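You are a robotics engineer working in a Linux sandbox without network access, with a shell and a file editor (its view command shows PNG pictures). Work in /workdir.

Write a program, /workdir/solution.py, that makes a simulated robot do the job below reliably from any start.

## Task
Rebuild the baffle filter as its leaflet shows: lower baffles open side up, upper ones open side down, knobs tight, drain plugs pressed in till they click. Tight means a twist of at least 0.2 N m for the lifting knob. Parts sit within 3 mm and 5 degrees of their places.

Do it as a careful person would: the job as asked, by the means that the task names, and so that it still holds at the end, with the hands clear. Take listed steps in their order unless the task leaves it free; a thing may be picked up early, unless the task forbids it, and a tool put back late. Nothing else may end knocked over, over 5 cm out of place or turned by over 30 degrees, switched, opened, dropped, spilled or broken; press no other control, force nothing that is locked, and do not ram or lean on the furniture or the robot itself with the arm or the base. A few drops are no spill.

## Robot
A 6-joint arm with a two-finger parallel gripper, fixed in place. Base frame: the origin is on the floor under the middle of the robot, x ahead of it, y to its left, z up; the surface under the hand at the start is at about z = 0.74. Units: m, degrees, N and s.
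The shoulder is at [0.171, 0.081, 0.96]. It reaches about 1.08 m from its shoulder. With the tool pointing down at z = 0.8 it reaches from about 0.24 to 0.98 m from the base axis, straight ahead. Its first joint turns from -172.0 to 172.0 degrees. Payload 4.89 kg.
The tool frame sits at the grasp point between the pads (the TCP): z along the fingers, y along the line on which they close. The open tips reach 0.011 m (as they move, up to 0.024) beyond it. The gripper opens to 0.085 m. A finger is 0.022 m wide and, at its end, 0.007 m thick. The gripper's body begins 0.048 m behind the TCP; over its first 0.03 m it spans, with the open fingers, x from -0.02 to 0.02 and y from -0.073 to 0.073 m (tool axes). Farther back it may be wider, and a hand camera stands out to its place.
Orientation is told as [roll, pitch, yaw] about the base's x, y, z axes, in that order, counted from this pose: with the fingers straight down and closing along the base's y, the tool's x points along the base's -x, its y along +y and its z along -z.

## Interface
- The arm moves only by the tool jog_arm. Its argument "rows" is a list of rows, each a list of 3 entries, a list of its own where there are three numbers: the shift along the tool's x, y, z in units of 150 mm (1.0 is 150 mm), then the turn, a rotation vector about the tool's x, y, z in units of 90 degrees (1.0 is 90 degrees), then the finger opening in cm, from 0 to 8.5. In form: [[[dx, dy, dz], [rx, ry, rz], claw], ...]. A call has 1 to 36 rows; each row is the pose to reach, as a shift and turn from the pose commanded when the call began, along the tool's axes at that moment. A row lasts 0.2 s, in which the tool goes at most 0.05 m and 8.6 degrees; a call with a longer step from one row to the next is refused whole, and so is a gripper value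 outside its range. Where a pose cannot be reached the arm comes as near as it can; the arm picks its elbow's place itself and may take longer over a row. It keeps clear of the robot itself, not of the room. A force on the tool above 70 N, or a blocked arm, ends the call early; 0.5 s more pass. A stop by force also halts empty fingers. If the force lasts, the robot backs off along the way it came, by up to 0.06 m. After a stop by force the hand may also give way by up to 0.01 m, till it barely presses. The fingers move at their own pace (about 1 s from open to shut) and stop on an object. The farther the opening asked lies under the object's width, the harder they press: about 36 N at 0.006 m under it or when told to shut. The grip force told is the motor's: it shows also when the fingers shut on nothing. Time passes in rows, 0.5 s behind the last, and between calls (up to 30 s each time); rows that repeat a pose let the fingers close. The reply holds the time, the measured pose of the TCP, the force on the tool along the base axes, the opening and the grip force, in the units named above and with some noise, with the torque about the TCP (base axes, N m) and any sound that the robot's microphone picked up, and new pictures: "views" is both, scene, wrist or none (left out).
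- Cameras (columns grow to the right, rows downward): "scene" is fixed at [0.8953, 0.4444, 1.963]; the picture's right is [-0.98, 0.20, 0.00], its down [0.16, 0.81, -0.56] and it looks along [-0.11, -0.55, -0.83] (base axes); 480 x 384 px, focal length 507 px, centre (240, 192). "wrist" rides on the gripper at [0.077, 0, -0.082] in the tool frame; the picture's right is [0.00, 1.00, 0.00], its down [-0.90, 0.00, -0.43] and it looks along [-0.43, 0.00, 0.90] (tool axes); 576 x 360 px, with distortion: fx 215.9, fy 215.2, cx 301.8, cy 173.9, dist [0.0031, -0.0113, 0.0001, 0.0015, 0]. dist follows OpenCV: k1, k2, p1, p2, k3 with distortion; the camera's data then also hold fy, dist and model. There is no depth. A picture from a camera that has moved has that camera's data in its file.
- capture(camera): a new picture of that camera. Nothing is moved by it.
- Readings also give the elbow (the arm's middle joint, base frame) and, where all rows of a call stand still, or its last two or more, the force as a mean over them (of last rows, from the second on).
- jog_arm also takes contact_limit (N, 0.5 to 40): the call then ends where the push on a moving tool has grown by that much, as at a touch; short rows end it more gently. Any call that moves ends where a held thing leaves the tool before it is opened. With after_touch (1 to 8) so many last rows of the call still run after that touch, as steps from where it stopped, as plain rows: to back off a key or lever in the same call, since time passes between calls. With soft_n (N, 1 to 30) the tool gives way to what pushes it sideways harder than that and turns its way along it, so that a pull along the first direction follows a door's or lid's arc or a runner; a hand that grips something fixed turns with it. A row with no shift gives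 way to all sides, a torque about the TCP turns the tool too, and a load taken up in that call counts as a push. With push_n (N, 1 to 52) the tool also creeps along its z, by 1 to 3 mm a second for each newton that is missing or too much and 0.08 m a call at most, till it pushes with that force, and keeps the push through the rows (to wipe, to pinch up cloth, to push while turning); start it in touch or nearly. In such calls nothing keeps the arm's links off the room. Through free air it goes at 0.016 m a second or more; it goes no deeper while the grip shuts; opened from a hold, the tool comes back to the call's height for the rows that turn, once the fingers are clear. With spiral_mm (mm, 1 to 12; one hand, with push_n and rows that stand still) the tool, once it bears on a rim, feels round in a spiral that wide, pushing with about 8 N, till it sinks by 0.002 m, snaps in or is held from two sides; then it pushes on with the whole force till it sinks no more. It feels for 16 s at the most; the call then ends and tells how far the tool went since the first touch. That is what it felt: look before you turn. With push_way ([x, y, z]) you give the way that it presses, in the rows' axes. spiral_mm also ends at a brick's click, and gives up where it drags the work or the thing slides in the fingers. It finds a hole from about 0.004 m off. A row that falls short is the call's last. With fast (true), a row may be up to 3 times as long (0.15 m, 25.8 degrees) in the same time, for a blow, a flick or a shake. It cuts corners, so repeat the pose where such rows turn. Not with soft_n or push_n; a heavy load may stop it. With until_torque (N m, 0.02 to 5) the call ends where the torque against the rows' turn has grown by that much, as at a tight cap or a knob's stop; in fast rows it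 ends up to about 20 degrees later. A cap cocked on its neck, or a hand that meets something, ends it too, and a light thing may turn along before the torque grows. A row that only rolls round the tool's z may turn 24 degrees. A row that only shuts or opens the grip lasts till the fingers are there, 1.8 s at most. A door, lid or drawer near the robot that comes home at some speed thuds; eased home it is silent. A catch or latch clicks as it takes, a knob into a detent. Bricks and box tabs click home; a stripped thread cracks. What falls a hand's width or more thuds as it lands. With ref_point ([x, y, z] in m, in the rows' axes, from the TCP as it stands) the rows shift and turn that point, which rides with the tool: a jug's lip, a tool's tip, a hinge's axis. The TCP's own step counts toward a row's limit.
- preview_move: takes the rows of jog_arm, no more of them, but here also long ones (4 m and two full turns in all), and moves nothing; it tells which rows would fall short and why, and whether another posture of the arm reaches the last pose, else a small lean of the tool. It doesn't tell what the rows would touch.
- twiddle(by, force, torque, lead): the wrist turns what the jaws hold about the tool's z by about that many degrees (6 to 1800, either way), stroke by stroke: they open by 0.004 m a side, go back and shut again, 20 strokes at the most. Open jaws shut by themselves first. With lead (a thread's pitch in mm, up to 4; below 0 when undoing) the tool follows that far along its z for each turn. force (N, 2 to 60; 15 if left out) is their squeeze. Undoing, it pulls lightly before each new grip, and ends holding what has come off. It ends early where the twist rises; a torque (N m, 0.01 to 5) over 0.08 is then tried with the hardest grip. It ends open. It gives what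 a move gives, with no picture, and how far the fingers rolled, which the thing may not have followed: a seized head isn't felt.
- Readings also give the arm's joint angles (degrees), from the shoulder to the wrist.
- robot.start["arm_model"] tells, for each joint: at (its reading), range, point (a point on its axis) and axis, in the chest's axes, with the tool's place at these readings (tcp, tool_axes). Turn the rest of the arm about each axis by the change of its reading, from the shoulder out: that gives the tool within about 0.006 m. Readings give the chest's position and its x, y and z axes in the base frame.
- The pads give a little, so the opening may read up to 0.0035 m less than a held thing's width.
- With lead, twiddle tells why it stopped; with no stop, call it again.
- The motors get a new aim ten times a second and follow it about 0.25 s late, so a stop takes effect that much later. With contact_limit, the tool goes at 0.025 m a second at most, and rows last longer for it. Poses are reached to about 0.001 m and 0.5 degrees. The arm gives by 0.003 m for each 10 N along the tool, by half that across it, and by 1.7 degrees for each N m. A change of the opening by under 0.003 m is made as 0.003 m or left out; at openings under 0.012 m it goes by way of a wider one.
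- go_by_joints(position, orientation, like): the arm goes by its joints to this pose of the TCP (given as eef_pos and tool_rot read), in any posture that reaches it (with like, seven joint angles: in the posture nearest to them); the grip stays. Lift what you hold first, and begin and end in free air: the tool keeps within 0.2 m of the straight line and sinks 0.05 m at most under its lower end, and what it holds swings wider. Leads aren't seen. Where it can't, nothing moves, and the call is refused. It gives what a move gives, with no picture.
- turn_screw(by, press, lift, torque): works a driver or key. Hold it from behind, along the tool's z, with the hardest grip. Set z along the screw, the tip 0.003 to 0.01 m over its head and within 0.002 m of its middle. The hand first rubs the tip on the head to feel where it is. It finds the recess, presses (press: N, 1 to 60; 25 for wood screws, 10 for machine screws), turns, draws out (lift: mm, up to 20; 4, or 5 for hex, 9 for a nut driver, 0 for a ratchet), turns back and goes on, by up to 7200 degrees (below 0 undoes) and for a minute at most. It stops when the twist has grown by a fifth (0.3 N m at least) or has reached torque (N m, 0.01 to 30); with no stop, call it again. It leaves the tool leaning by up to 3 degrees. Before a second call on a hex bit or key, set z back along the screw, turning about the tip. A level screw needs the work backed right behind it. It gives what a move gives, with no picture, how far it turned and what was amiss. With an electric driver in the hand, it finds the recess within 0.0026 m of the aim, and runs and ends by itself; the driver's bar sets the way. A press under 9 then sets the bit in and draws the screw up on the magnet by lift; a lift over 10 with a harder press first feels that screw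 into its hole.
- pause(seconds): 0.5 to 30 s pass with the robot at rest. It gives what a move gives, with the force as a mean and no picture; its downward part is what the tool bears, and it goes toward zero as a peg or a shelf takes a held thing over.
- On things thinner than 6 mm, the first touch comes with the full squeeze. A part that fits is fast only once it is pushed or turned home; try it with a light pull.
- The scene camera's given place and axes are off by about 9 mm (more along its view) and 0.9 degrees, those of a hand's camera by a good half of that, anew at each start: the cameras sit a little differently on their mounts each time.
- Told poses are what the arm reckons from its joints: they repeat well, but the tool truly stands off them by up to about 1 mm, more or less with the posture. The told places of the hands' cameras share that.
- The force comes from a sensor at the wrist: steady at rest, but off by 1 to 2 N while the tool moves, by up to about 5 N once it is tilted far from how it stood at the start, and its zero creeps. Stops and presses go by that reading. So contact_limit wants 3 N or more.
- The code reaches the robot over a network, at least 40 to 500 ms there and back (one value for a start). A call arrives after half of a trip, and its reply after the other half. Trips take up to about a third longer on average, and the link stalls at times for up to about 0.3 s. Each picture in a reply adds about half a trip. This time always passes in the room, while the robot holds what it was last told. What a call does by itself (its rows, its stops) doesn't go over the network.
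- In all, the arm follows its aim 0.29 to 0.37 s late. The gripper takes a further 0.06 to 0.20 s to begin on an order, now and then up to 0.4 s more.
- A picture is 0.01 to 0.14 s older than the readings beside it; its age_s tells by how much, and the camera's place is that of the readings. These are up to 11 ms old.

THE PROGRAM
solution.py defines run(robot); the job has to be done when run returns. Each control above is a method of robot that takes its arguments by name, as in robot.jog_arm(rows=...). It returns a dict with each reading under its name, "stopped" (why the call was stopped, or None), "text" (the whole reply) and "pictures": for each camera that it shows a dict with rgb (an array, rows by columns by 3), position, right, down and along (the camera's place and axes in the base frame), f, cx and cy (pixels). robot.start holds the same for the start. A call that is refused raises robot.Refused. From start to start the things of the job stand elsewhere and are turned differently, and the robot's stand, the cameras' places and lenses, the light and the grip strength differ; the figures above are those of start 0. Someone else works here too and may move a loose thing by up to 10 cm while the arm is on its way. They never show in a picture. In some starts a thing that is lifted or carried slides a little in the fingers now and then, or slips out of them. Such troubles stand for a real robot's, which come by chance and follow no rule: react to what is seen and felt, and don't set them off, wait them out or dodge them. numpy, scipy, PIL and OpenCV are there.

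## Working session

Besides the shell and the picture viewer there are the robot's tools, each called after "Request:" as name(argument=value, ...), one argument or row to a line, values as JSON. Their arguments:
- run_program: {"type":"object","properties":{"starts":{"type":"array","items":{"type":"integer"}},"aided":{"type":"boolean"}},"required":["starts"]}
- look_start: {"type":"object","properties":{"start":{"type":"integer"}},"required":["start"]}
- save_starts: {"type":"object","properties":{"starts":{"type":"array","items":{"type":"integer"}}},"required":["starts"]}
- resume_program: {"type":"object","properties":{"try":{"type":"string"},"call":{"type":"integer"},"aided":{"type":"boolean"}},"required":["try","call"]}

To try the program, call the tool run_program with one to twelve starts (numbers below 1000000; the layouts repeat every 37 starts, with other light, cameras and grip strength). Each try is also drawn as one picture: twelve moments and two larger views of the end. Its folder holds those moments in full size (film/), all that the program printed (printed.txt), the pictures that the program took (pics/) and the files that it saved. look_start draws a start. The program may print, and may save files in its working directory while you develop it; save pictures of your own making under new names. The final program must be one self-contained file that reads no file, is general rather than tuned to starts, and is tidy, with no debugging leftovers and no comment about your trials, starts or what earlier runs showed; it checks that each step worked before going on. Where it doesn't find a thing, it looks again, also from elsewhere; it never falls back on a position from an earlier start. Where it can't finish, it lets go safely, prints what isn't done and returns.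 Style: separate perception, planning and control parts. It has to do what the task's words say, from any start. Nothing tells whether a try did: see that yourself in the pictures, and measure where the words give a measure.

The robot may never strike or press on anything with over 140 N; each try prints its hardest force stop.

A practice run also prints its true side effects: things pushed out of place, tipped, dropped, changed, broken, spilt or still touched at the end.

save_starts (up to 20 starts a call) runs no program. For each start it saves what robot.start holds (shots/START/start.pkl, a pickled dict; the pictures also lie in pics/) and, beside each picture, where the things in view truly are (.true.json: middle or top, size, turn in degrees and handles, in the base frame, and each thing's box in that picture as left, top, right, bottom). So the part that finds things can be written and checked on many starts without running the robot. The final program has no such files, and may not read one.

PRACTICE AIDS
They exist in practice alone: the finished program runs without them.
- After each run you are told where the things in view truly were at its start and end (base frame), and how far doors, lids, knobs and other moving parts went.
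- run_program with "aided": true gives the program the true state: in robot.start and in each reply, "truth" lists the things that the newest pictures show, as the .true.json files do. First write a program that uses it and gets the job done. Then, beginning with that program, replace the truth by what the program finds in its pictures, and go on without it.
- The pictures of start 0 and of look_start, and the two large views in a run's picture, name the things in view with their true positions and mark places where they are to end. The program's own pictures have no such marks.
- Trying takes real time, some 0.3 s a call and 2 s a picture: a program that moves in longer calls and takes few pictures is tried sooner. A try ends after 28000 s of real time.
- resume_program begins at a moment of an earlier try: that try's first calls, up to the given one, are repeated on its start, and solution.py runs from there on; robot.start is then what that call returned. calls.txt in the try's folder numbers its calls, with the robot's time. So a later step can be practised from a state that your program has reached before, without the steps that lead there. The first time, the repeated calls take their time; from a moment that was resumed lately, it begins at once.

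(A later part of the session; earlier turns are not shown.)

Request:
run_program(
  starts=[345,346,347,348,349,350,351,352,353,354,355,356],
)

```text
start 345: the program ran to its end; ended at 757 s after 255 calls; force stops 0; side effects: none; picture: runs/049_start345/film.png
truly, at the start (base frame, m): baffle middle [0.728, -0.17, 0.757], turned -45.0 degrees; baffle middle [0.771, -0.212, 0.757], turned -45.0 degrees; baffle middle [0.813, -0.255, 0.757], turned -45.0 degrees; baffle middle [0.856, -0.297, 0.757], turned -45.0 degrees; baffle middle [0.911, -0.319, 0.757], turned -46.0 degrees; baffle middle [0.94, -0.382, 0.757], turned -45.0 degrees; baffle middle [0.304, -0.594, 0.757], turned 135.0 degrees; baffle middle [0.346, -0.636, 0.757], turned 135.0 degrees; baffle middle [0.389, -0.679, 0.757], turned 135.0 degrees; baffle middle [0.431, -0.721, 0.757], turned 135.0 degrees; baffle middle [0.474, -0.764, 0.757], turned 135.0 degrees; keeper bar middle [0.681, -0.547, 0.755], turned -135.0 degrees; keeper bar middle [0.726, -0.591, 0.755], turned 45.0 degrees; lifting knob middle [0.568, -0.752, 0.763], turned -135.0 degrees; lifting knob middle [0.334, -0.807, 0.763], turned 76.0 degrees; drain plug middle [0.465, -0.884, 0.758], turned -15.0 degrees
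truly, at the end (base frame, m): baffle middle [0.494, -0.522, 0.763], turned -135.0 degrees; baffle middle [0.527, -0.49, 0.763], turned -135.0 degrees; baffle middle [0.56, -0.458, 0.763], turned 45.0 degrees; baffle middle [0.593, -0.425, 0.763], turned -135.0 degrees; baffle middle [0.625, -0.393, 0.763], turned -135.0 degrees; baffle middle [0.657, -0.359, 0.763], turned -135.0 degrees; baffle middle [0.511, -0.507, 0.771], turned -135.0 degrees; baffle middle [0.544, -0.474, 0.771], turned -135.0 degrees; baffle middle [0.576, -0.442, 0.771], turned -135.0 degrees; baffle middle [0.608, -0.409, 0.771], turned -135.0 degrees; baffle middle [0.641, -0.376, 0.771], turned -135.0 degrees; keeper bar middle [0.514, -0.381, 0.783], turned -135.0 degrees; keeper bar middle [0.637, -0.503, 0.783], turned 45.0 degrees; lifting knob middle [0.642, -0.508, 0.802], turned -149.0 degrees; lifting knob middle [0.509, -0.375, 0.802], turned 73.0 degrees; drain plug middle [0.472, -0.545, 0.774], turned -1.0 degrees
lower baffle 3: the jaws missed the baffle
lower baffle 3: the baffle is not as it was seen
The filter is rebuilt.

start 346: the program ran to its end; ended at 585 s after 219 calls; force stops 0; side effects: none; picture: runs/049_start346/film.png
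truly, at the start (base frame, m): baffle middle [0.764, -0.134, 0.757], turned -45.0 degrees; baffle middle [0.806, -0.177, 0.757], turned -45.0 degrees; baffle middle [0.849, -0.219, 0.757], turned -45.0 degrees; baffle middle [0.891, -0.262, 0.757], turned -45.0 degrees; baffle middle [0.933, -0.304, 0.757], turned -45.0 degrees; baffle middle [0.976, -0.346, 0.757], turned -45.0 degrees; baffle middle [0.339, -0.559, 0.757], turned 135.0 degrees; baffle middle [0.382, -0.601, 0.757], turned 135.0 degrees; baffle middle [0.424, -0.643, 0.757], turned 135.0 degrees; baffle middle [0.467, -0.686, 0.757], turned 135.0 degrees; baffle middle [0.509, -0.728, 0.757], turned 135.0 degrees; keeper bar middle [0.717, -0.512, 0.755], turned -135.0 degrees; keeper bar middle [0.761, -0.556, 0.755], turned 45.0 degrees; lifting knob middle [0.608, -0.643, 0.763], turned -125.0 degrees; lifting knob middle [0.437, -0.829, 0.763], turned -162.0 degrees; drain plug middle [0.502, -0.565, 0.758], turned 43.0 degrees
truly, at the end (base frame, m): baffle middle [0.53, -0.488, 0.763], turned -135.0 degrees; baffle middle [0.562, -0.455, 0.763], turned 45.0 degrees; baffle middle [0.595, -0.423, 0.763], turned -135.0 degrees; baffle middle [0.627, -0.391, 0.763], turned -135.0 degrees; baffle middle [0.66, -0.358, 0.763], turned -135.0 degrees; baffle middle [0.692, -0.325, 0.763], turned -135.0 degrees; baffle middle [0.546, -0.472, 0.771], turned -135.0 degrees; baffle middle [0.578, -0.439, 0.771], turned -135.0 degrees; baffle middle [0.611, -0.407, 0.771], turned -135.0 degrees; baffle middle [0.643, -0.375, 0.771], turned -135.0 degrees; baffle middle [0.676, -0.342, 0.771], turned -135.0 degrees; keeper bar middle [0.55, -0.345, 0.783], turned -135.0 degrees; keeper bar middle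 [0.671, -0.467, 0.783], turned 45.0 degrees; lifting knob middle [0.544, -0.34, 0.802], turned -145.0 degrees; lifting knob middle [0.677, -0.473, 0.802], turned -156.0 degrees; drain plug middle [0.715, -0.302, 0.774], turned 113.0 degrees
The filter is rebuilt.

start 347: the program ran to its end; ended at 663 s after 231 calls; force stops 0; side effects: none; picture: runs/049_start347/film.png
truly, at the start (base frame, m): baffle middle [0.496, 0.429, 0.755], turned -159.0 degrees; baffle middle [0.595, 0.445, 0.757], turned 0.0 degrees; baffle middle [0.655, 0.445, 0.757], turned 0.0 degrees; baffle middle [0.715, 0.445, 0.757], turned 0.0 degrees; baffle middle [0.775, 0.445, 0.757], turned 0.0 degrees; baffle middle [0.873, 0.497, 0.754], turned -180.0 degrees; baffle middle [0.535, -0.155, 0.757], turned -180.0 degrees; baffle middle [0.595, -0.155, 0.757], turned -180.0 degrees; baffle middle [0.655, -0.155, 0.757], turned -180.0 degrees; baffle middle [0.715, -0.155, 0.757], turned -180.0 degrees; baffle middle [0.775, -0.155, 0.757], turned -180.0 degrees; keeper bar middle [0.769, 0.145, 0.755], turned -90.0 degrees; keeper bar middle [0.831, 0.145, 0.755], turned 90.0 degrees; lifting knob middle [0.833, -0.08, 0.763], turned -90.0 degrees; lifting knob middle [0.876, -0.237, 0.753], turned 80.0 degrees; drain plug middle [0.58, -0.265, 0.758], turned -157.0 degrees
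truly, at the end (base frame, m): baffle middle [0.62, 0.03, 0.763], turned 90.0 degrees; baffle middle [0.62, 0.076, 0.763], turned 90.0 degrees; baffle middle [0.62, 0.123, 0.763], turned -90.0 degrees; baffle middle [0.62, 0.168, 0.763], turned -90.0 degrees; baffle middle [0.62, 0.214, 0.763], turned -90.0 degrees; baffle middle [0.619, 0.259, 0.763], turned -90.0 degrees; baffle middle [0.62, 0.053, 0.771], turned 90.0 degrees; baffle middle [0.619, 0.099, 0.771], turned -90.0 degrees; baffle middle [0.619, 0.145, 0.771], turned -90.0 degrees; baffle middle [0.619, 0.192, 0.771], turned -90.0 degrees; baffle middle [0.619, 0.237, 0.771], turned -90.0 degrees; keeper bar middle [0.533, 0.145, 0.783], turned -90.0 degrees; keeper bar middle [0.706, 0.145, 0.783], turned 90.0 degrees; lifting knob middle [0.525, 0.145, 0.802], turned -104.0 degrees; lifting knob middle [0.713, 0.145, 0.802], turned 83.0 degrees; drain plug middle [0.619, 0.292, 0.774], turned -84.0 degrees
The filter is rebuilt.

start 348: the program ran to its end; ended at 691 s after 234 calls; force stops 0; side effects: none; picture: runs/049_start348/film.png
truly, at the start (base frame, m): baffle middle [0.49, 0.391, 0.755], turned 48.0 degrees; baffle middle [0.595, 0.395, 0.757], turned 0.0 degrees; baffle middle [0.655, 0.445, 0.757], turned -168.0 degrees; baffle middle [0.715, 0.395, 0.757], turned 0.0 degrees; baffle middle [0.775, 0.395, 0.757], turned 0.0 degrees; baffle middle [0.835, 0.395, 0.757], turned 0.0 degrees; baffle middle [0.535, -0.205, 0.757], turned -180.0 degrees; baffle middle [0.595, -0.205, 0.757], turned -180.0 degrees; baffle middle [0.655, -0.205, 0.757], turned -180.0 degrees; baffle middle [0.715, -0.205, 0.757], turned -180.0 degrees; baffle middle [0.775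, -0.205, 0.757], turned -180.0 degrees; keeper bar middle [0.769, 0.095, 0.755], turned -90.0 degrees; keeper bar middle [0.831, 0.095, 0.755], turned 90.0 degrees; lifting knob middle [0.8, -0.082, 0.763], turned 42.0 degrees; lifting knob middle [0.86, -0.341, 0.763], turned -165.0 degrees; drain plug middle [0.872, -0.23, 0.752], turned 2.0 degrees
truly, at the end (base frame, m): baffle middle [0.62, -0.02, 0.763], turned 90.0 degrees; baffle middle [0.62, 0.026, 0.763], turned -90.0 degrees; baffle middle [0.62, 0.072, 0.763], turned 90.0 degrees; baffle middle [0.62, 0.118, 0.763], turned -90.0 degrees; baffle middle [0.62, 0.164, 0.763], turned -90.0 degrees; baffle middle [0.62, 0.21, 0.763], turned -90.0 degrees; baffle middle [0.619, 0.003, 0.771], turned -90.0 degrees; baffle middle [0.619, 0.049, 0.771], turned -90.0 degrees; baffle middle [0.62, 0.095, 0.771], turned -90.0 degrees; baffle middle [0.62, 0.142, 0.771], turned -90.0 degrees; baffle middle [0.619, 0.187, 0.771], turned -90.0 degrees; keeper bar middle [0.534, 0.095, 0.783], turned -90.0 degrees; keeper bar middle [0.705, 0.095, 0.783], turned 90.0 degrees; lifting knob middle [0.525, 0.095, 0.802], turned 21.0 degrees; lifting knob middle [0.713, 0.095, 0.802], turned -155.0 degrees; drain plug middle [0.619, 0.243, 0.774], turned -136.0 degrees
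lower baffle 6: stopped in row 6: the held thing left the tool; the commanded pose is now the measured one
The filter is rebuilt.

start 349: the program ran to its end; ended at 681 s after 235 calls; force stops 0; side effects: none; picture: runs/049_start349/film.png
truly, at the start (base frame, m): baffle middle [0.667, -0.172, 0.756], turned -2.0 degrees; baffle middle [0.771, -0.212, 0.757], turned -45.0 degrees; baffle middle [0.813, -0.255, 0.757], turned -45.0 degrees; baffle middle [0.856, -0.297, 0.757], turned -45.0 degrees; baffle middle [0.898, -0.339, 0.757], turned -45.0 degrees; baffle middle [0.94, -0.382, 0.757], turned -45.0 degrees; baffle middle [0.304, -0.594, 0.757], turned 135.0 degrees; baffle middle [0.346, -0.636, 0.757], turned 135.0 degrees; baffle middle [0.389, -0.679, 0.757], turned 135.0 degrees; baffle middle [0.431, -0.721, 0.757], turned 135.0 degrees; baffle middle [0.474, -0.764, 0.757], turned 135.0 degrees; keeper bar middle [0.681, -0.547, 0.755], turned -135.0 degrees; keeper bar middle [0.726, -0.591, 0.755], turned 45.0 degrees; lifting knob middle [0.586, -0.735, 0.763], turned -44.0 degrees; lifting knob middle [0.565, -0.812, 0.753], turned 35.0 degrees; drain plug middle [0.463, -0.602, 0.758], turned -135.0 degrees
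truly, at the end (base frame, m): baffle middle [0.495, -0.523, 0.763], turned 45.0 degrees; baffle middle [0.527, -0.49, 0.763], turned -135.0 degrees; baffle middle [0.56, -0.458, 0.763], turned -135.0 degrees; baffle middle [0.593, -0.426, 0.763], turned -135.0 degrees; baffle middle [0.625, -0.393, 0.763], turned -135.0 degrees; baffle middle [0.657, -0.36, 0.763], turned -135.0 degrees; baffle middle [0.511, -0.507, 0.771], turned -135.0 degrees; baffle middle [0.543, -0.474, 0.771], turned -135.0 degrees; baffle middle [0.576, -0.441, 0.771], turned -135.0 degrees; baffle middle [0.609, -0.409, 0.771], turned -135.0 degrees; baffle middle [0.641, -0.377, 0.771], turned -135.0 degrees; keeper bar middle [0.515, -0.38, 0.783], turned -135.0 degrees; keeper bar middle [0.637, -0.503, 0.783], turned 45.0 degrees; lifting knob middle [0.509, -0.375, 0.802], turned -54.0 degrees; lifting knob middle [0.642, -0.508, 0.802], turned 34.0 degrees; drain plug middle [0.68, -0.337, 0.774], turned -167.0 degrees
The filter is rebuilt.

start 350: the program ran to its end; ended at 772 s after 271 calls; force stops 0; side effects: none; picture: runs/049_start350/film.png
truly, at the start (base frame, m): baffle middle [0.678, -0.108, 0.757], turned -54.0 degrees; baffle middle [0.718, -0.186, 0.757], turned 120.0 degrees; baffle middle [0.778, -0.219, 0.757], turned -45.0 degrees; baffle middle [0.82, -0.262, 0.757], turned -45.0 degrees; baffle middle [0.863, -0.304, 0.757], turned -45.0 degrees; baffle middle [0.905, -0.346, 0.757], turned -45.0 degrees; baffle middle [0.269, -0.559, 0.757], turned 135.0 degrees; baffle middle [0.311, -0.601, 0.757], turned 135.0 degrees; baffle middle [0.354, -0.643, 0.757], turned 135.0 degrees; baffle middle [0.396, -0.686, 0.757],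 turned 135.0 degrees; baffle middle [0.438, -0.728, 0.757], turned 135.0 degrees; keeper bar middle [0.646, -0.512, 0.755], turned -135.0 degrees; keeper bar middle [0.69, -0.556, 0.755], turned 45.0 degrees; lifting knob middle [0.532, -0.716, 0.763], turned -135.0 degrees; lifting knob middle [0.465, -0.892, 0.753], turned 74.0 degrees; drain plug middle [0.365, -0.495, 0.758], turned 111.0 degrees
truly, at the end (base frame, m): baffle middle [0.457, -0.485, 0.763], turned -135.0 degrees; baffle middle [0.49, -0.452, 0.763], turned 44.0 degrees; baffle middle [0.523, -0.421, 0.763], turned 44.0 degrees; baffle middle [0.557, -0.388, 0.763], turned -136.0 degrees; baffle middle [0.589, -0.357, 0.763], turned -136.0 degrees; baffle middle [0.621, -0.324, 0.763], turned -135.0 degrees; baffle middle [0.474, -0.468, 0.771], turned -136.0 degrees; baffle middle [0.507, -0.437, 0.771], turned -136.0 degrees; baffle middle [0.54, -0.404, 0.771], turned -136.0 degrees; baffle middle [0.572, -0.372, 0.771], turned -136.0 degrees; baffle middle [0.605, -0.34, 0.771], turned -136.0 degrees; keeper bar middle [0.479, -0.343, 0.783], turned -136.0 degrees; keeper bar middle [0.6, -0.466, 0.783], turned 44.0 degrees; lifting knob middle [0.474, -0.337, 0.802], turned -157.0 degrees; lifting knob middle [0.605, -0.472, 0.802], turned 84.0 degrees; drain plug middle [0.645, -0.301, 0.774], turned 144.0 degrees
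upper baffle 4: stopped in row 5: the held thing left the tool; the commanded pose is now the measured one
knob 2: the knob is not as it was seen
The filter is rebuilt.

start 351: the program ran to its end; ended at 688 s after 245 calls; force stops 0; side effects: none; picture: runs/049_start351/film.png
truly, at the start (base frame, m): baffle middle [0.535, 0.395, 0.757], turned 0.0 degrees; baffle middle [0.595, 0.395, 0.757], turned 0.0 degrees; baffle middle [0.655, 0.395, 0.757], turned 0.0 degrees; baffle middle [0.715, 0.395, 0.757], turned 0.0 degrees; baffle middle [0.774, 0.333, 0.757], turned 180.0 degrees; baffle middle [0.835, 0.395, 0.757], turned 0.0 degrees; baffle middle [0.535, -0.205, 0.757], turned -180.0 degrees; baffle middle [0.595, -0.205, 0.757], turned 180.0 degrees; baffle middle [0.655, -0.205, 0.757], turned 180.0 degrees; baffle middle [0.715, -0.205, 0.757], turned 180.0 degrees; baffle middle [0.775, -0.205, 0.757], turned 180.0 degrees; keeper bar middle [0.769, 0.095, 0.755], turned -90.0 degrees; keeper bar middle [0.831, 0.095, 0.755], turned 90.0 degrees; lifting knob middle [0.833, -0.13, 0.763], turned -90.0 degrees; lifting knob middle [0.825, -0.274, 0.764], turned 110.0 degrees; drain plug middle [0.676, -0.319, 0.758], turned -170.0 degrees
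truly, at the end (base frame, m): baffle middle [0.619, -0.02, 0.763], turned -90.0 degrees; baffle middle [0.619, 0.026, 0.763], turned -90.0 degrees; baffle middle [0.619, 0.073, 0.763], turned 90.0 degrees; baffle middle [0.619, 0.119, 0.763], turned -90.0 degrees; baffle middle [0.62, 0.164, 0.763], turned 90.0 degrees; baffle middle [0.619, 0.21, 0.763], turned -90.0 degrees; baffle middle [0.619, 0.003, 0.771], turned -90.0 degrees; baffle middle [0.62, 0.05, 0.771], turned -90.0 degrees; baffle middle [0.619, 0.095, 0.771], turned -90.0 degrees; baffle middle [0.619, 0.141, 0.771], turned -90.0 degrees; baffle middle [0.62, 0.187, 0.771], turned -90.0 degrees; keeper bar middle [0.533, 0.096, 0.783], turned -90.0 degrees; keeper bar middle [0.705, 0.096, 0.783], turned 90.0 degrees; lifting knob middle [0.525, 0.095, 0.802], turned -103.0 degrees; lifting knob middle [0.713, 0.095, 0.802], turned 106.0 degrees; drain plug middle [0.619, 0.243, 0.774], turned -164.0 degrees
lower baffle 5: stopped in row 5: the held thing left the tool; the commanded pose is now the measured one
The filter is rebuilt.

start 352: the program ran to its end; ended at 840 s after 279 calls; force stops 0; side effects: none; picture: runs/049_start352/film.png
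truly, at the start (base frame, m): baffle middle [0.764, -0.134, 0.757], turned -45.0 degrees; baffle middle [0.806, -0.177, 0.757], turned -45.0 degrees; baffle middle [0.849, -0.219, 0.757], turned -45.0 degrees; baffle middle [0.891, -0.262, 0.757], turned -45.0 degrees; baffle middle [0.933, -0.304, 0.757], turned -45.0 degrees; baffle middle [0.976, -0.346, 0.757], turned -45.0 degrees; baffle middle [0.339, -0.559, 0.757], turned 135.0 degrees; baffle middle [0.382, -0.601, 0.757], turned 135.0 degrees; baffle middle [0.424, -0.643, 0.757], turned 135.0 degrees; baffle middle [0.467, -0.686, 0.757], turned 135.0 degrees; baffle middle [0.509, -0.728, 0.757], turned 135.0 degrees; keeper bar middle [0.717, -0.512, 0.755], turned -135.0 degrees; keeper bar middle [0.761, -0.556, 0.755], turned 45.0 degrees; lifting knob middle [0.621, -0.668, 0.763], turned -66.0 degrees; lifting knob middle [0.358, -0.752, 0.763], turned -93.0 degrees; drain plug middle [0.465, -0.835, 0.758], turned -72.0 degrees
truly, at the end (base frame, m): baffle middle [0.53, -0.488, 0.763], turned -135.0 degrees; baffle middle [0.562, -0.454, 0.763], turned 45.0 degrees; baffle middle [0.595, -0.423, 0.763], turned -135.0 degrees; baffle middle [0.627, -0.39, 0.763], turned -135.0 degrees; baffle middle [0.66, -0.357, 0.763], turned -135.0 degrees; baffle middle [0.692, -0.324, 0.763], turned -135.0 degrees; baffle middle [0.546, -0.471, 0.771], turned -135.0 degrees; baffle middle [0.579, -0.439, 0.771], turned -135.0 degrees; baffle middle [0.611, -0.407, 0.771], turned -135.0 degrees; baffle middle [0.644, -0.374, 0.771], turned -135.0 degrees; baffle middle [0.676, -0.341, 0.771], turned -135.0 degrees; keeper bar middle [0.55, -0.346, 0.783], turned -135.0 degrees; keeper bar middle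 [0.672, -0.467, 0.783], turned 45.0 degrees; lifting knob middle [0.677, -0.472, 0.802], turned -81.0 degrees; lifting knob middle [0.544, -0.339, 0.802], turned -95.0 degrees; drain plug middle [0.715, -0.301, 0.774], turned 90.0 degrees
lower baffle 3: the jaws missed the baffle
lower baffle 5: stopped in row 4: the held thing left the tool; the commanded pose is now the measured one
upper baffle 3: stopped in row 7: the held thing left the tool; the commanded pose is now the measured one
drain plug 1: stopped in row 4: the held thing left the tool; the commanded pose is now the measured one
drain plug 2: the fingers met something beside the drain plug
The filter is rebuilt.

start 353: the program ran to its end; ended at 677 s after 240 calls; force stops 0; side effects: none; picture: runs/049_start353/film.png
truly, at the start (base frame, m): baffle middle [0.542, 0.534, 0.757], turned -173.0 degrees; baffle middle [0.595, 0.445, 0.757], turned 0.0 degrees; baffle middle [0.655, 0.445, 0.757], turned 0.0 degrees; baffle middle [0.715, 0.445, 0.757], turned 0.0 degrees; baffle middle [0.775, 0.445, 0.757], turned 0.0 degrees; baffle middle [0.835, 0.445, 0.757], turned 0.0 degrees; baffle middle [0.535, -0.155, 0.757], turned -180.0 degrees; baffle middle [0.595, -0.155, 0.757], turned -180.0 degrees; baffle middle [0.655, -0.155, 0.757], turned -180.0 degrees; baffle middle [0.715, -0.155, 0.757], turned -180.0 degrees; baffle middle [0.775, -0.155, 0.757], turned -180.0 degrees; keeper bar middle [0.769, 0.145, 0.755], turned -90.0 degrees; keeper bar middle [0.831, 0.145, 0.755], turned 90.0 degrees; lifting knob middle [0.794, -0.022, 0.763], turned 140.0 degrees; lifting knob middle [0.623, -0.274, 0.763], turned -21.0 degrees; drain plug middle [0.861, -0.282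, 0.758], turned -94.0 degrees
truly, at the end (base frame, m): baffle middle [0.619, 0.077, 0.763], turned 90.0 degrees; baffle middle [0.619, 0.031, 0.763], turned -90.0 degrees; baffle middle [0.619, 0.122, 0.763], turned -90.0 degrees; baffle middle [0.619, 0.168, 0.763], turned -90.0 degrees; baffle middle [0.619, 0.214, 0.763], turned -90.0 degrees; baffle middle [0.619, 0.26, 0.763], turned -90.0 degrees; baffle middle [0.619, 0.054, 0.771], turned -90.0 degrees; baffle middle [0.619, 0.099, 0.771], turned -90.0 degrees; baffle middle [0.619, 0.145, 0.771], turned -90.0 degrees; baffle middle [0.619, 0.191, 0.771], turned -90.0 degrees; baffle middle [0.62, 0.237, 0.771], turned -90.0 degrees; keeper bar middle [0.533, 0.145, 0.783], turned -90.0 degrees; keeper bar middle [0.705, 0.146, 0.783], turned 90.0 degrees; lifting knob middle [0.713, 0.145, 0.802], turned 122.0 degrees; lifting knob middle [0.525, 0.145, 0.802], turned -24.0 degrees; drain plug middle [0.619, 0.293, 0.774], turned -144.0 degrees
The filter is rebuilt.

start 354: the program ran to its end; ended at 692 s after 236 calls; force stops 0; side effects: none; picture: runs/049_start354/film.png
truly, at the start (base frame, m): baffle middle [0.799, -0.028, 0.757], turned -45.0 degrees; baffle middle [0.841, -0.071, 0.757], turned -45.0 degrees; baffle middle [0.884, -0.113, 0.757], turned -45.0 degrees; baffle middle [0.926, -0.156, 0.757], turned -45.0 degrees; baffle middle [0.969, -0.198, 0.757], turned -45.0 degrees; baffle middle [1.066, -0.226, 0.757], turned 138.0 degrees; baffle middle [0.375, -0.453, 0.757], turned 135.0 degrees; baffle middle [0.417, -0.495, 0.757], turned 135.0 degrees; baffle middle [0.46, -0.537, 0.757], turned 135.0 degrees; baffle middle [0.502, -0.58,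 0.757], turned 135.0 degrees; baffle middle [0.544, -0.622, 0.757], turned 135.0 degrees; keeper bar middle [0.752, -0.406, 0.755], turned -135.0 degrees; keeper bar middle [0.796, -0.45, 0.755], turned 45.0 degrees; lifting knob middle [0.634, -0.518, 0.763], turned -81.0 degrees; lifting knob middle [0.413, -0.703, 0.753], turned 34.0 degrees; drain plug middle [0.499, -0.746, 0.758], turned 158.0 degrees
truly, at the end (base frame, m): baffle middle [0.566, -0.381, 0.763], turned 45.0 degrees; baffle middle [0.598, -0.349, 0.763], turned -135.0 degrees; baffle middle [0.631, -0.317, 0.763], turned -135.0 degrees; baffle middle [0.664, -0.284, 0.763], turned -135.0 degrees; baffle middle [0.695, -0.252, 0.763], turned -135.0 degrees; baffle middle [0.728, -0.22, 0.763], turned -135.0 degrees; baffle middle [0.582, -0.366, 0.771], turned 45.0 degrees; baffle middle [0.614, -0.333, 0.771], turned -135.0 degrees; baffle middle [0.646, -0.3, 0.771], turned -135.0 degrees; baffle middle [0.679, -0.268, 0.771], turned -135.0 degrees; baffle middle [0.712, -0.235, 0.771], turned -135.0 degrees; keeper bar middle [0.585, -0.24, 0.783], turned -135.0 degrees; keeper bar middle [0.707, -0.361, 0.783], turned 45.0 degrees; lifting knob middle [0.58, -0.234, 0.802], turned -96.0 degrees; lifting knob middle [0.713, -0.367, 0.802], turned 35.0 degrees; drain plug middle [0.751, -0.196, 0.774], turned 179.0 degrees
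The filter is rebuilt.

start 355: the program ran to its end; ended at 688 s after 245 calls; force stops 0; side effects: none; picture: runs/049_start355/film.png
truly, at the start (base frame, m): baffle middle [0.764, -0.134, 0.757], turned -45.0 degrees; baffle middle [0.777, -0.202, 0.757], turned -48.0 degrees; baffle middle [0.849, -0.219, 0.757], turned -45.0 degrees; baffle middle [0.952, -0.184, 0.757], turned 138.0 degrees; baffle middle [0.988, -0.24, 0.757], turned 138.0 degrees; baffle middle [0.976, -0.346, 0.757], turned -45.0 degrees; baffle middle [0.339, -0.559, 0.757], turned 135.0 degrees; baffle middle [0.382, -0.601, 0.757], turned 135.0 degrees; baffle middle [0.424, -0.643, 0.757], turned 135.0 degrees; baffle middle [0.467, -0.686, 0.757], turned 135.0 degrees; baffle middle [0.509, -0.728, 0.757], turned 135.0 degrees; keeper bar middle [0.717, -0.512, 0.755], turned -135.0 degrees; keeper bar middle [0.761, -0.556, 0.755], turned 45.0 degrees; lifting knob middle [0.637, -0.674, 0.763], turned -94.0 degrees; lifting knob middle [0.306, -0.804, 0.753], turned -10.0 degrees; drain plug middle [0.396, -0.823, 0.751], turned -92.0 degrees
truly, at the end (base frame, m): baffle middle [0.53, -0.486, 0.763], turned -135.0 degrees; baffle middle [0.563, -0.454, 0.763], turned 45.0 degrees; baffle middle [0.596, -0.422, 0.763], turned -135.0 degrees; baffle middle [0.628, -0.389, 0.763], turned 45.0 degrees; baffle middle [0.66, -0.357, 0.763], turned 45.0 degrees; baffle middle [0.692, -0.325, 0.763], turned -135.0 degrees; baffle middle [0.546, -0.47, 0.771], turned -135.0 degrees; baffle middle [0.579, -0.438, 0.771], turned -135.0 degrees; baffle middle [0.612, -0.406, 0.771], turned -135.0 degrees; baffle middle [0.645, -0.373, 0.771], turned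 -135.0 degrees; baffle middle [0.677, -0.341, 0.771], turned -135.0 degrees; keeper bar middle [0.551, -0.345, 0.783], turned -135.0 degrees; keeper bar middle [0.673, -0.467, 0.783], turned 45.0 degrees; lifting knob middle [0.545, -0.339, 0.802], turned -111.0 degrees; lifting knob middle [0.678, -0.472, 0.802], turned 117.0 degrees; drain plug middle [0.507, -0.51, 0.774], turned 15.0 degrees
The filter is rebuilt.

start 356: the program ran to its end; ended at 734 s after 238 calls; force stops 0; side effects: none; picture: runs/049_start356/film.png
truly, at the start (base frame, m): baffle middle [0.52, 0.598, 0.757], turned -159.0 degrees; baffle middle [0.595, 0.545, 0.757], turned 0.0 degrees; baffle middle [0.655, 0.545, 0.757], turned 0.0 degrees; baffle middle [0.715, 0.545, 0.757], turned 0.0 degrees; baffle middle [0.775, 0.545, 0.757], turned 0.0 degrees; baffle middle [0.835, 0.545, 0.757], turned 0.0 degrees; baffle middle [0.535, -0.055, 0.757], turned 180.0 degrees; baffle middle [0.595, -0.055, 0.757], turned 180.0 degrees; baffle middle [0.655, -0.055, 0.757], turned 180.0 degrees; baffle middle [0.715, -0.055, 0.757], turned 180.0 degrees; baffle middle [0.775, -0.055, 0.757], turned 180.0 degrees; keeper bar middle [0.769, 0.245, 0.755], turned -90.0 degrees; keeper bar middle [0.831, 0.245, 0.755], turned 90.0 degrees; lifting knob middle [0.802, 0.061, 0.763], turned -10.0 degrees; lifting knob middle [0.717, -0.176, 0.763], turned -160.0 degrees; drain plug middle [0.877, -0.065, 0.748], turned 85.0 degrees
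truly, at the end (base frame, m): baffle middle [0.62, 0.13, 0.763], turned -90.0 degrees; baffle middle [0.62, 0.177, 0.763], turned -90.0 degrees; baffle middle [0.62, 0.222, 0.763], turned -90.0 degrees; baffle middle [0.62, 0.268, 0.763], turned -90.0 degrees; baffle middle [0.62, 0.314, 0.763], turned -90.0 degrees; baffle middle [0.619, 0.36, 0.763], turned -90.0 degrees; baffle middle [0.62, 0.153, 0.771], turned -90.0 degrees; baffle middle [0.62, 0.199, 0.771], turned -90.0 degrees; baffle middle [0.62, 0.245, 0.771], turned -90.0 degrees; baffle middle [0.62, 0.291, 0.771], turned -90.0 degrees; baffle middle [0.62, 0.337, 0.771], turned -90.0 degrees; keeper bar middle [0.534, 0.245, 0.783], turned -90.0 degrees; keeper bar middle [0.706, 0.246, 0.783], turned 90.0 degrees; lifting knob middle [0.713, 0.245, 0.802], turned -19.0 degrees; lifting knob middle [0.525, 0.245, 0.802], turned -156.0 degrees; drain plug middle [0.619, 0.098, 0.774], turned -164.0 degrees
The filter is rebuilt.
```

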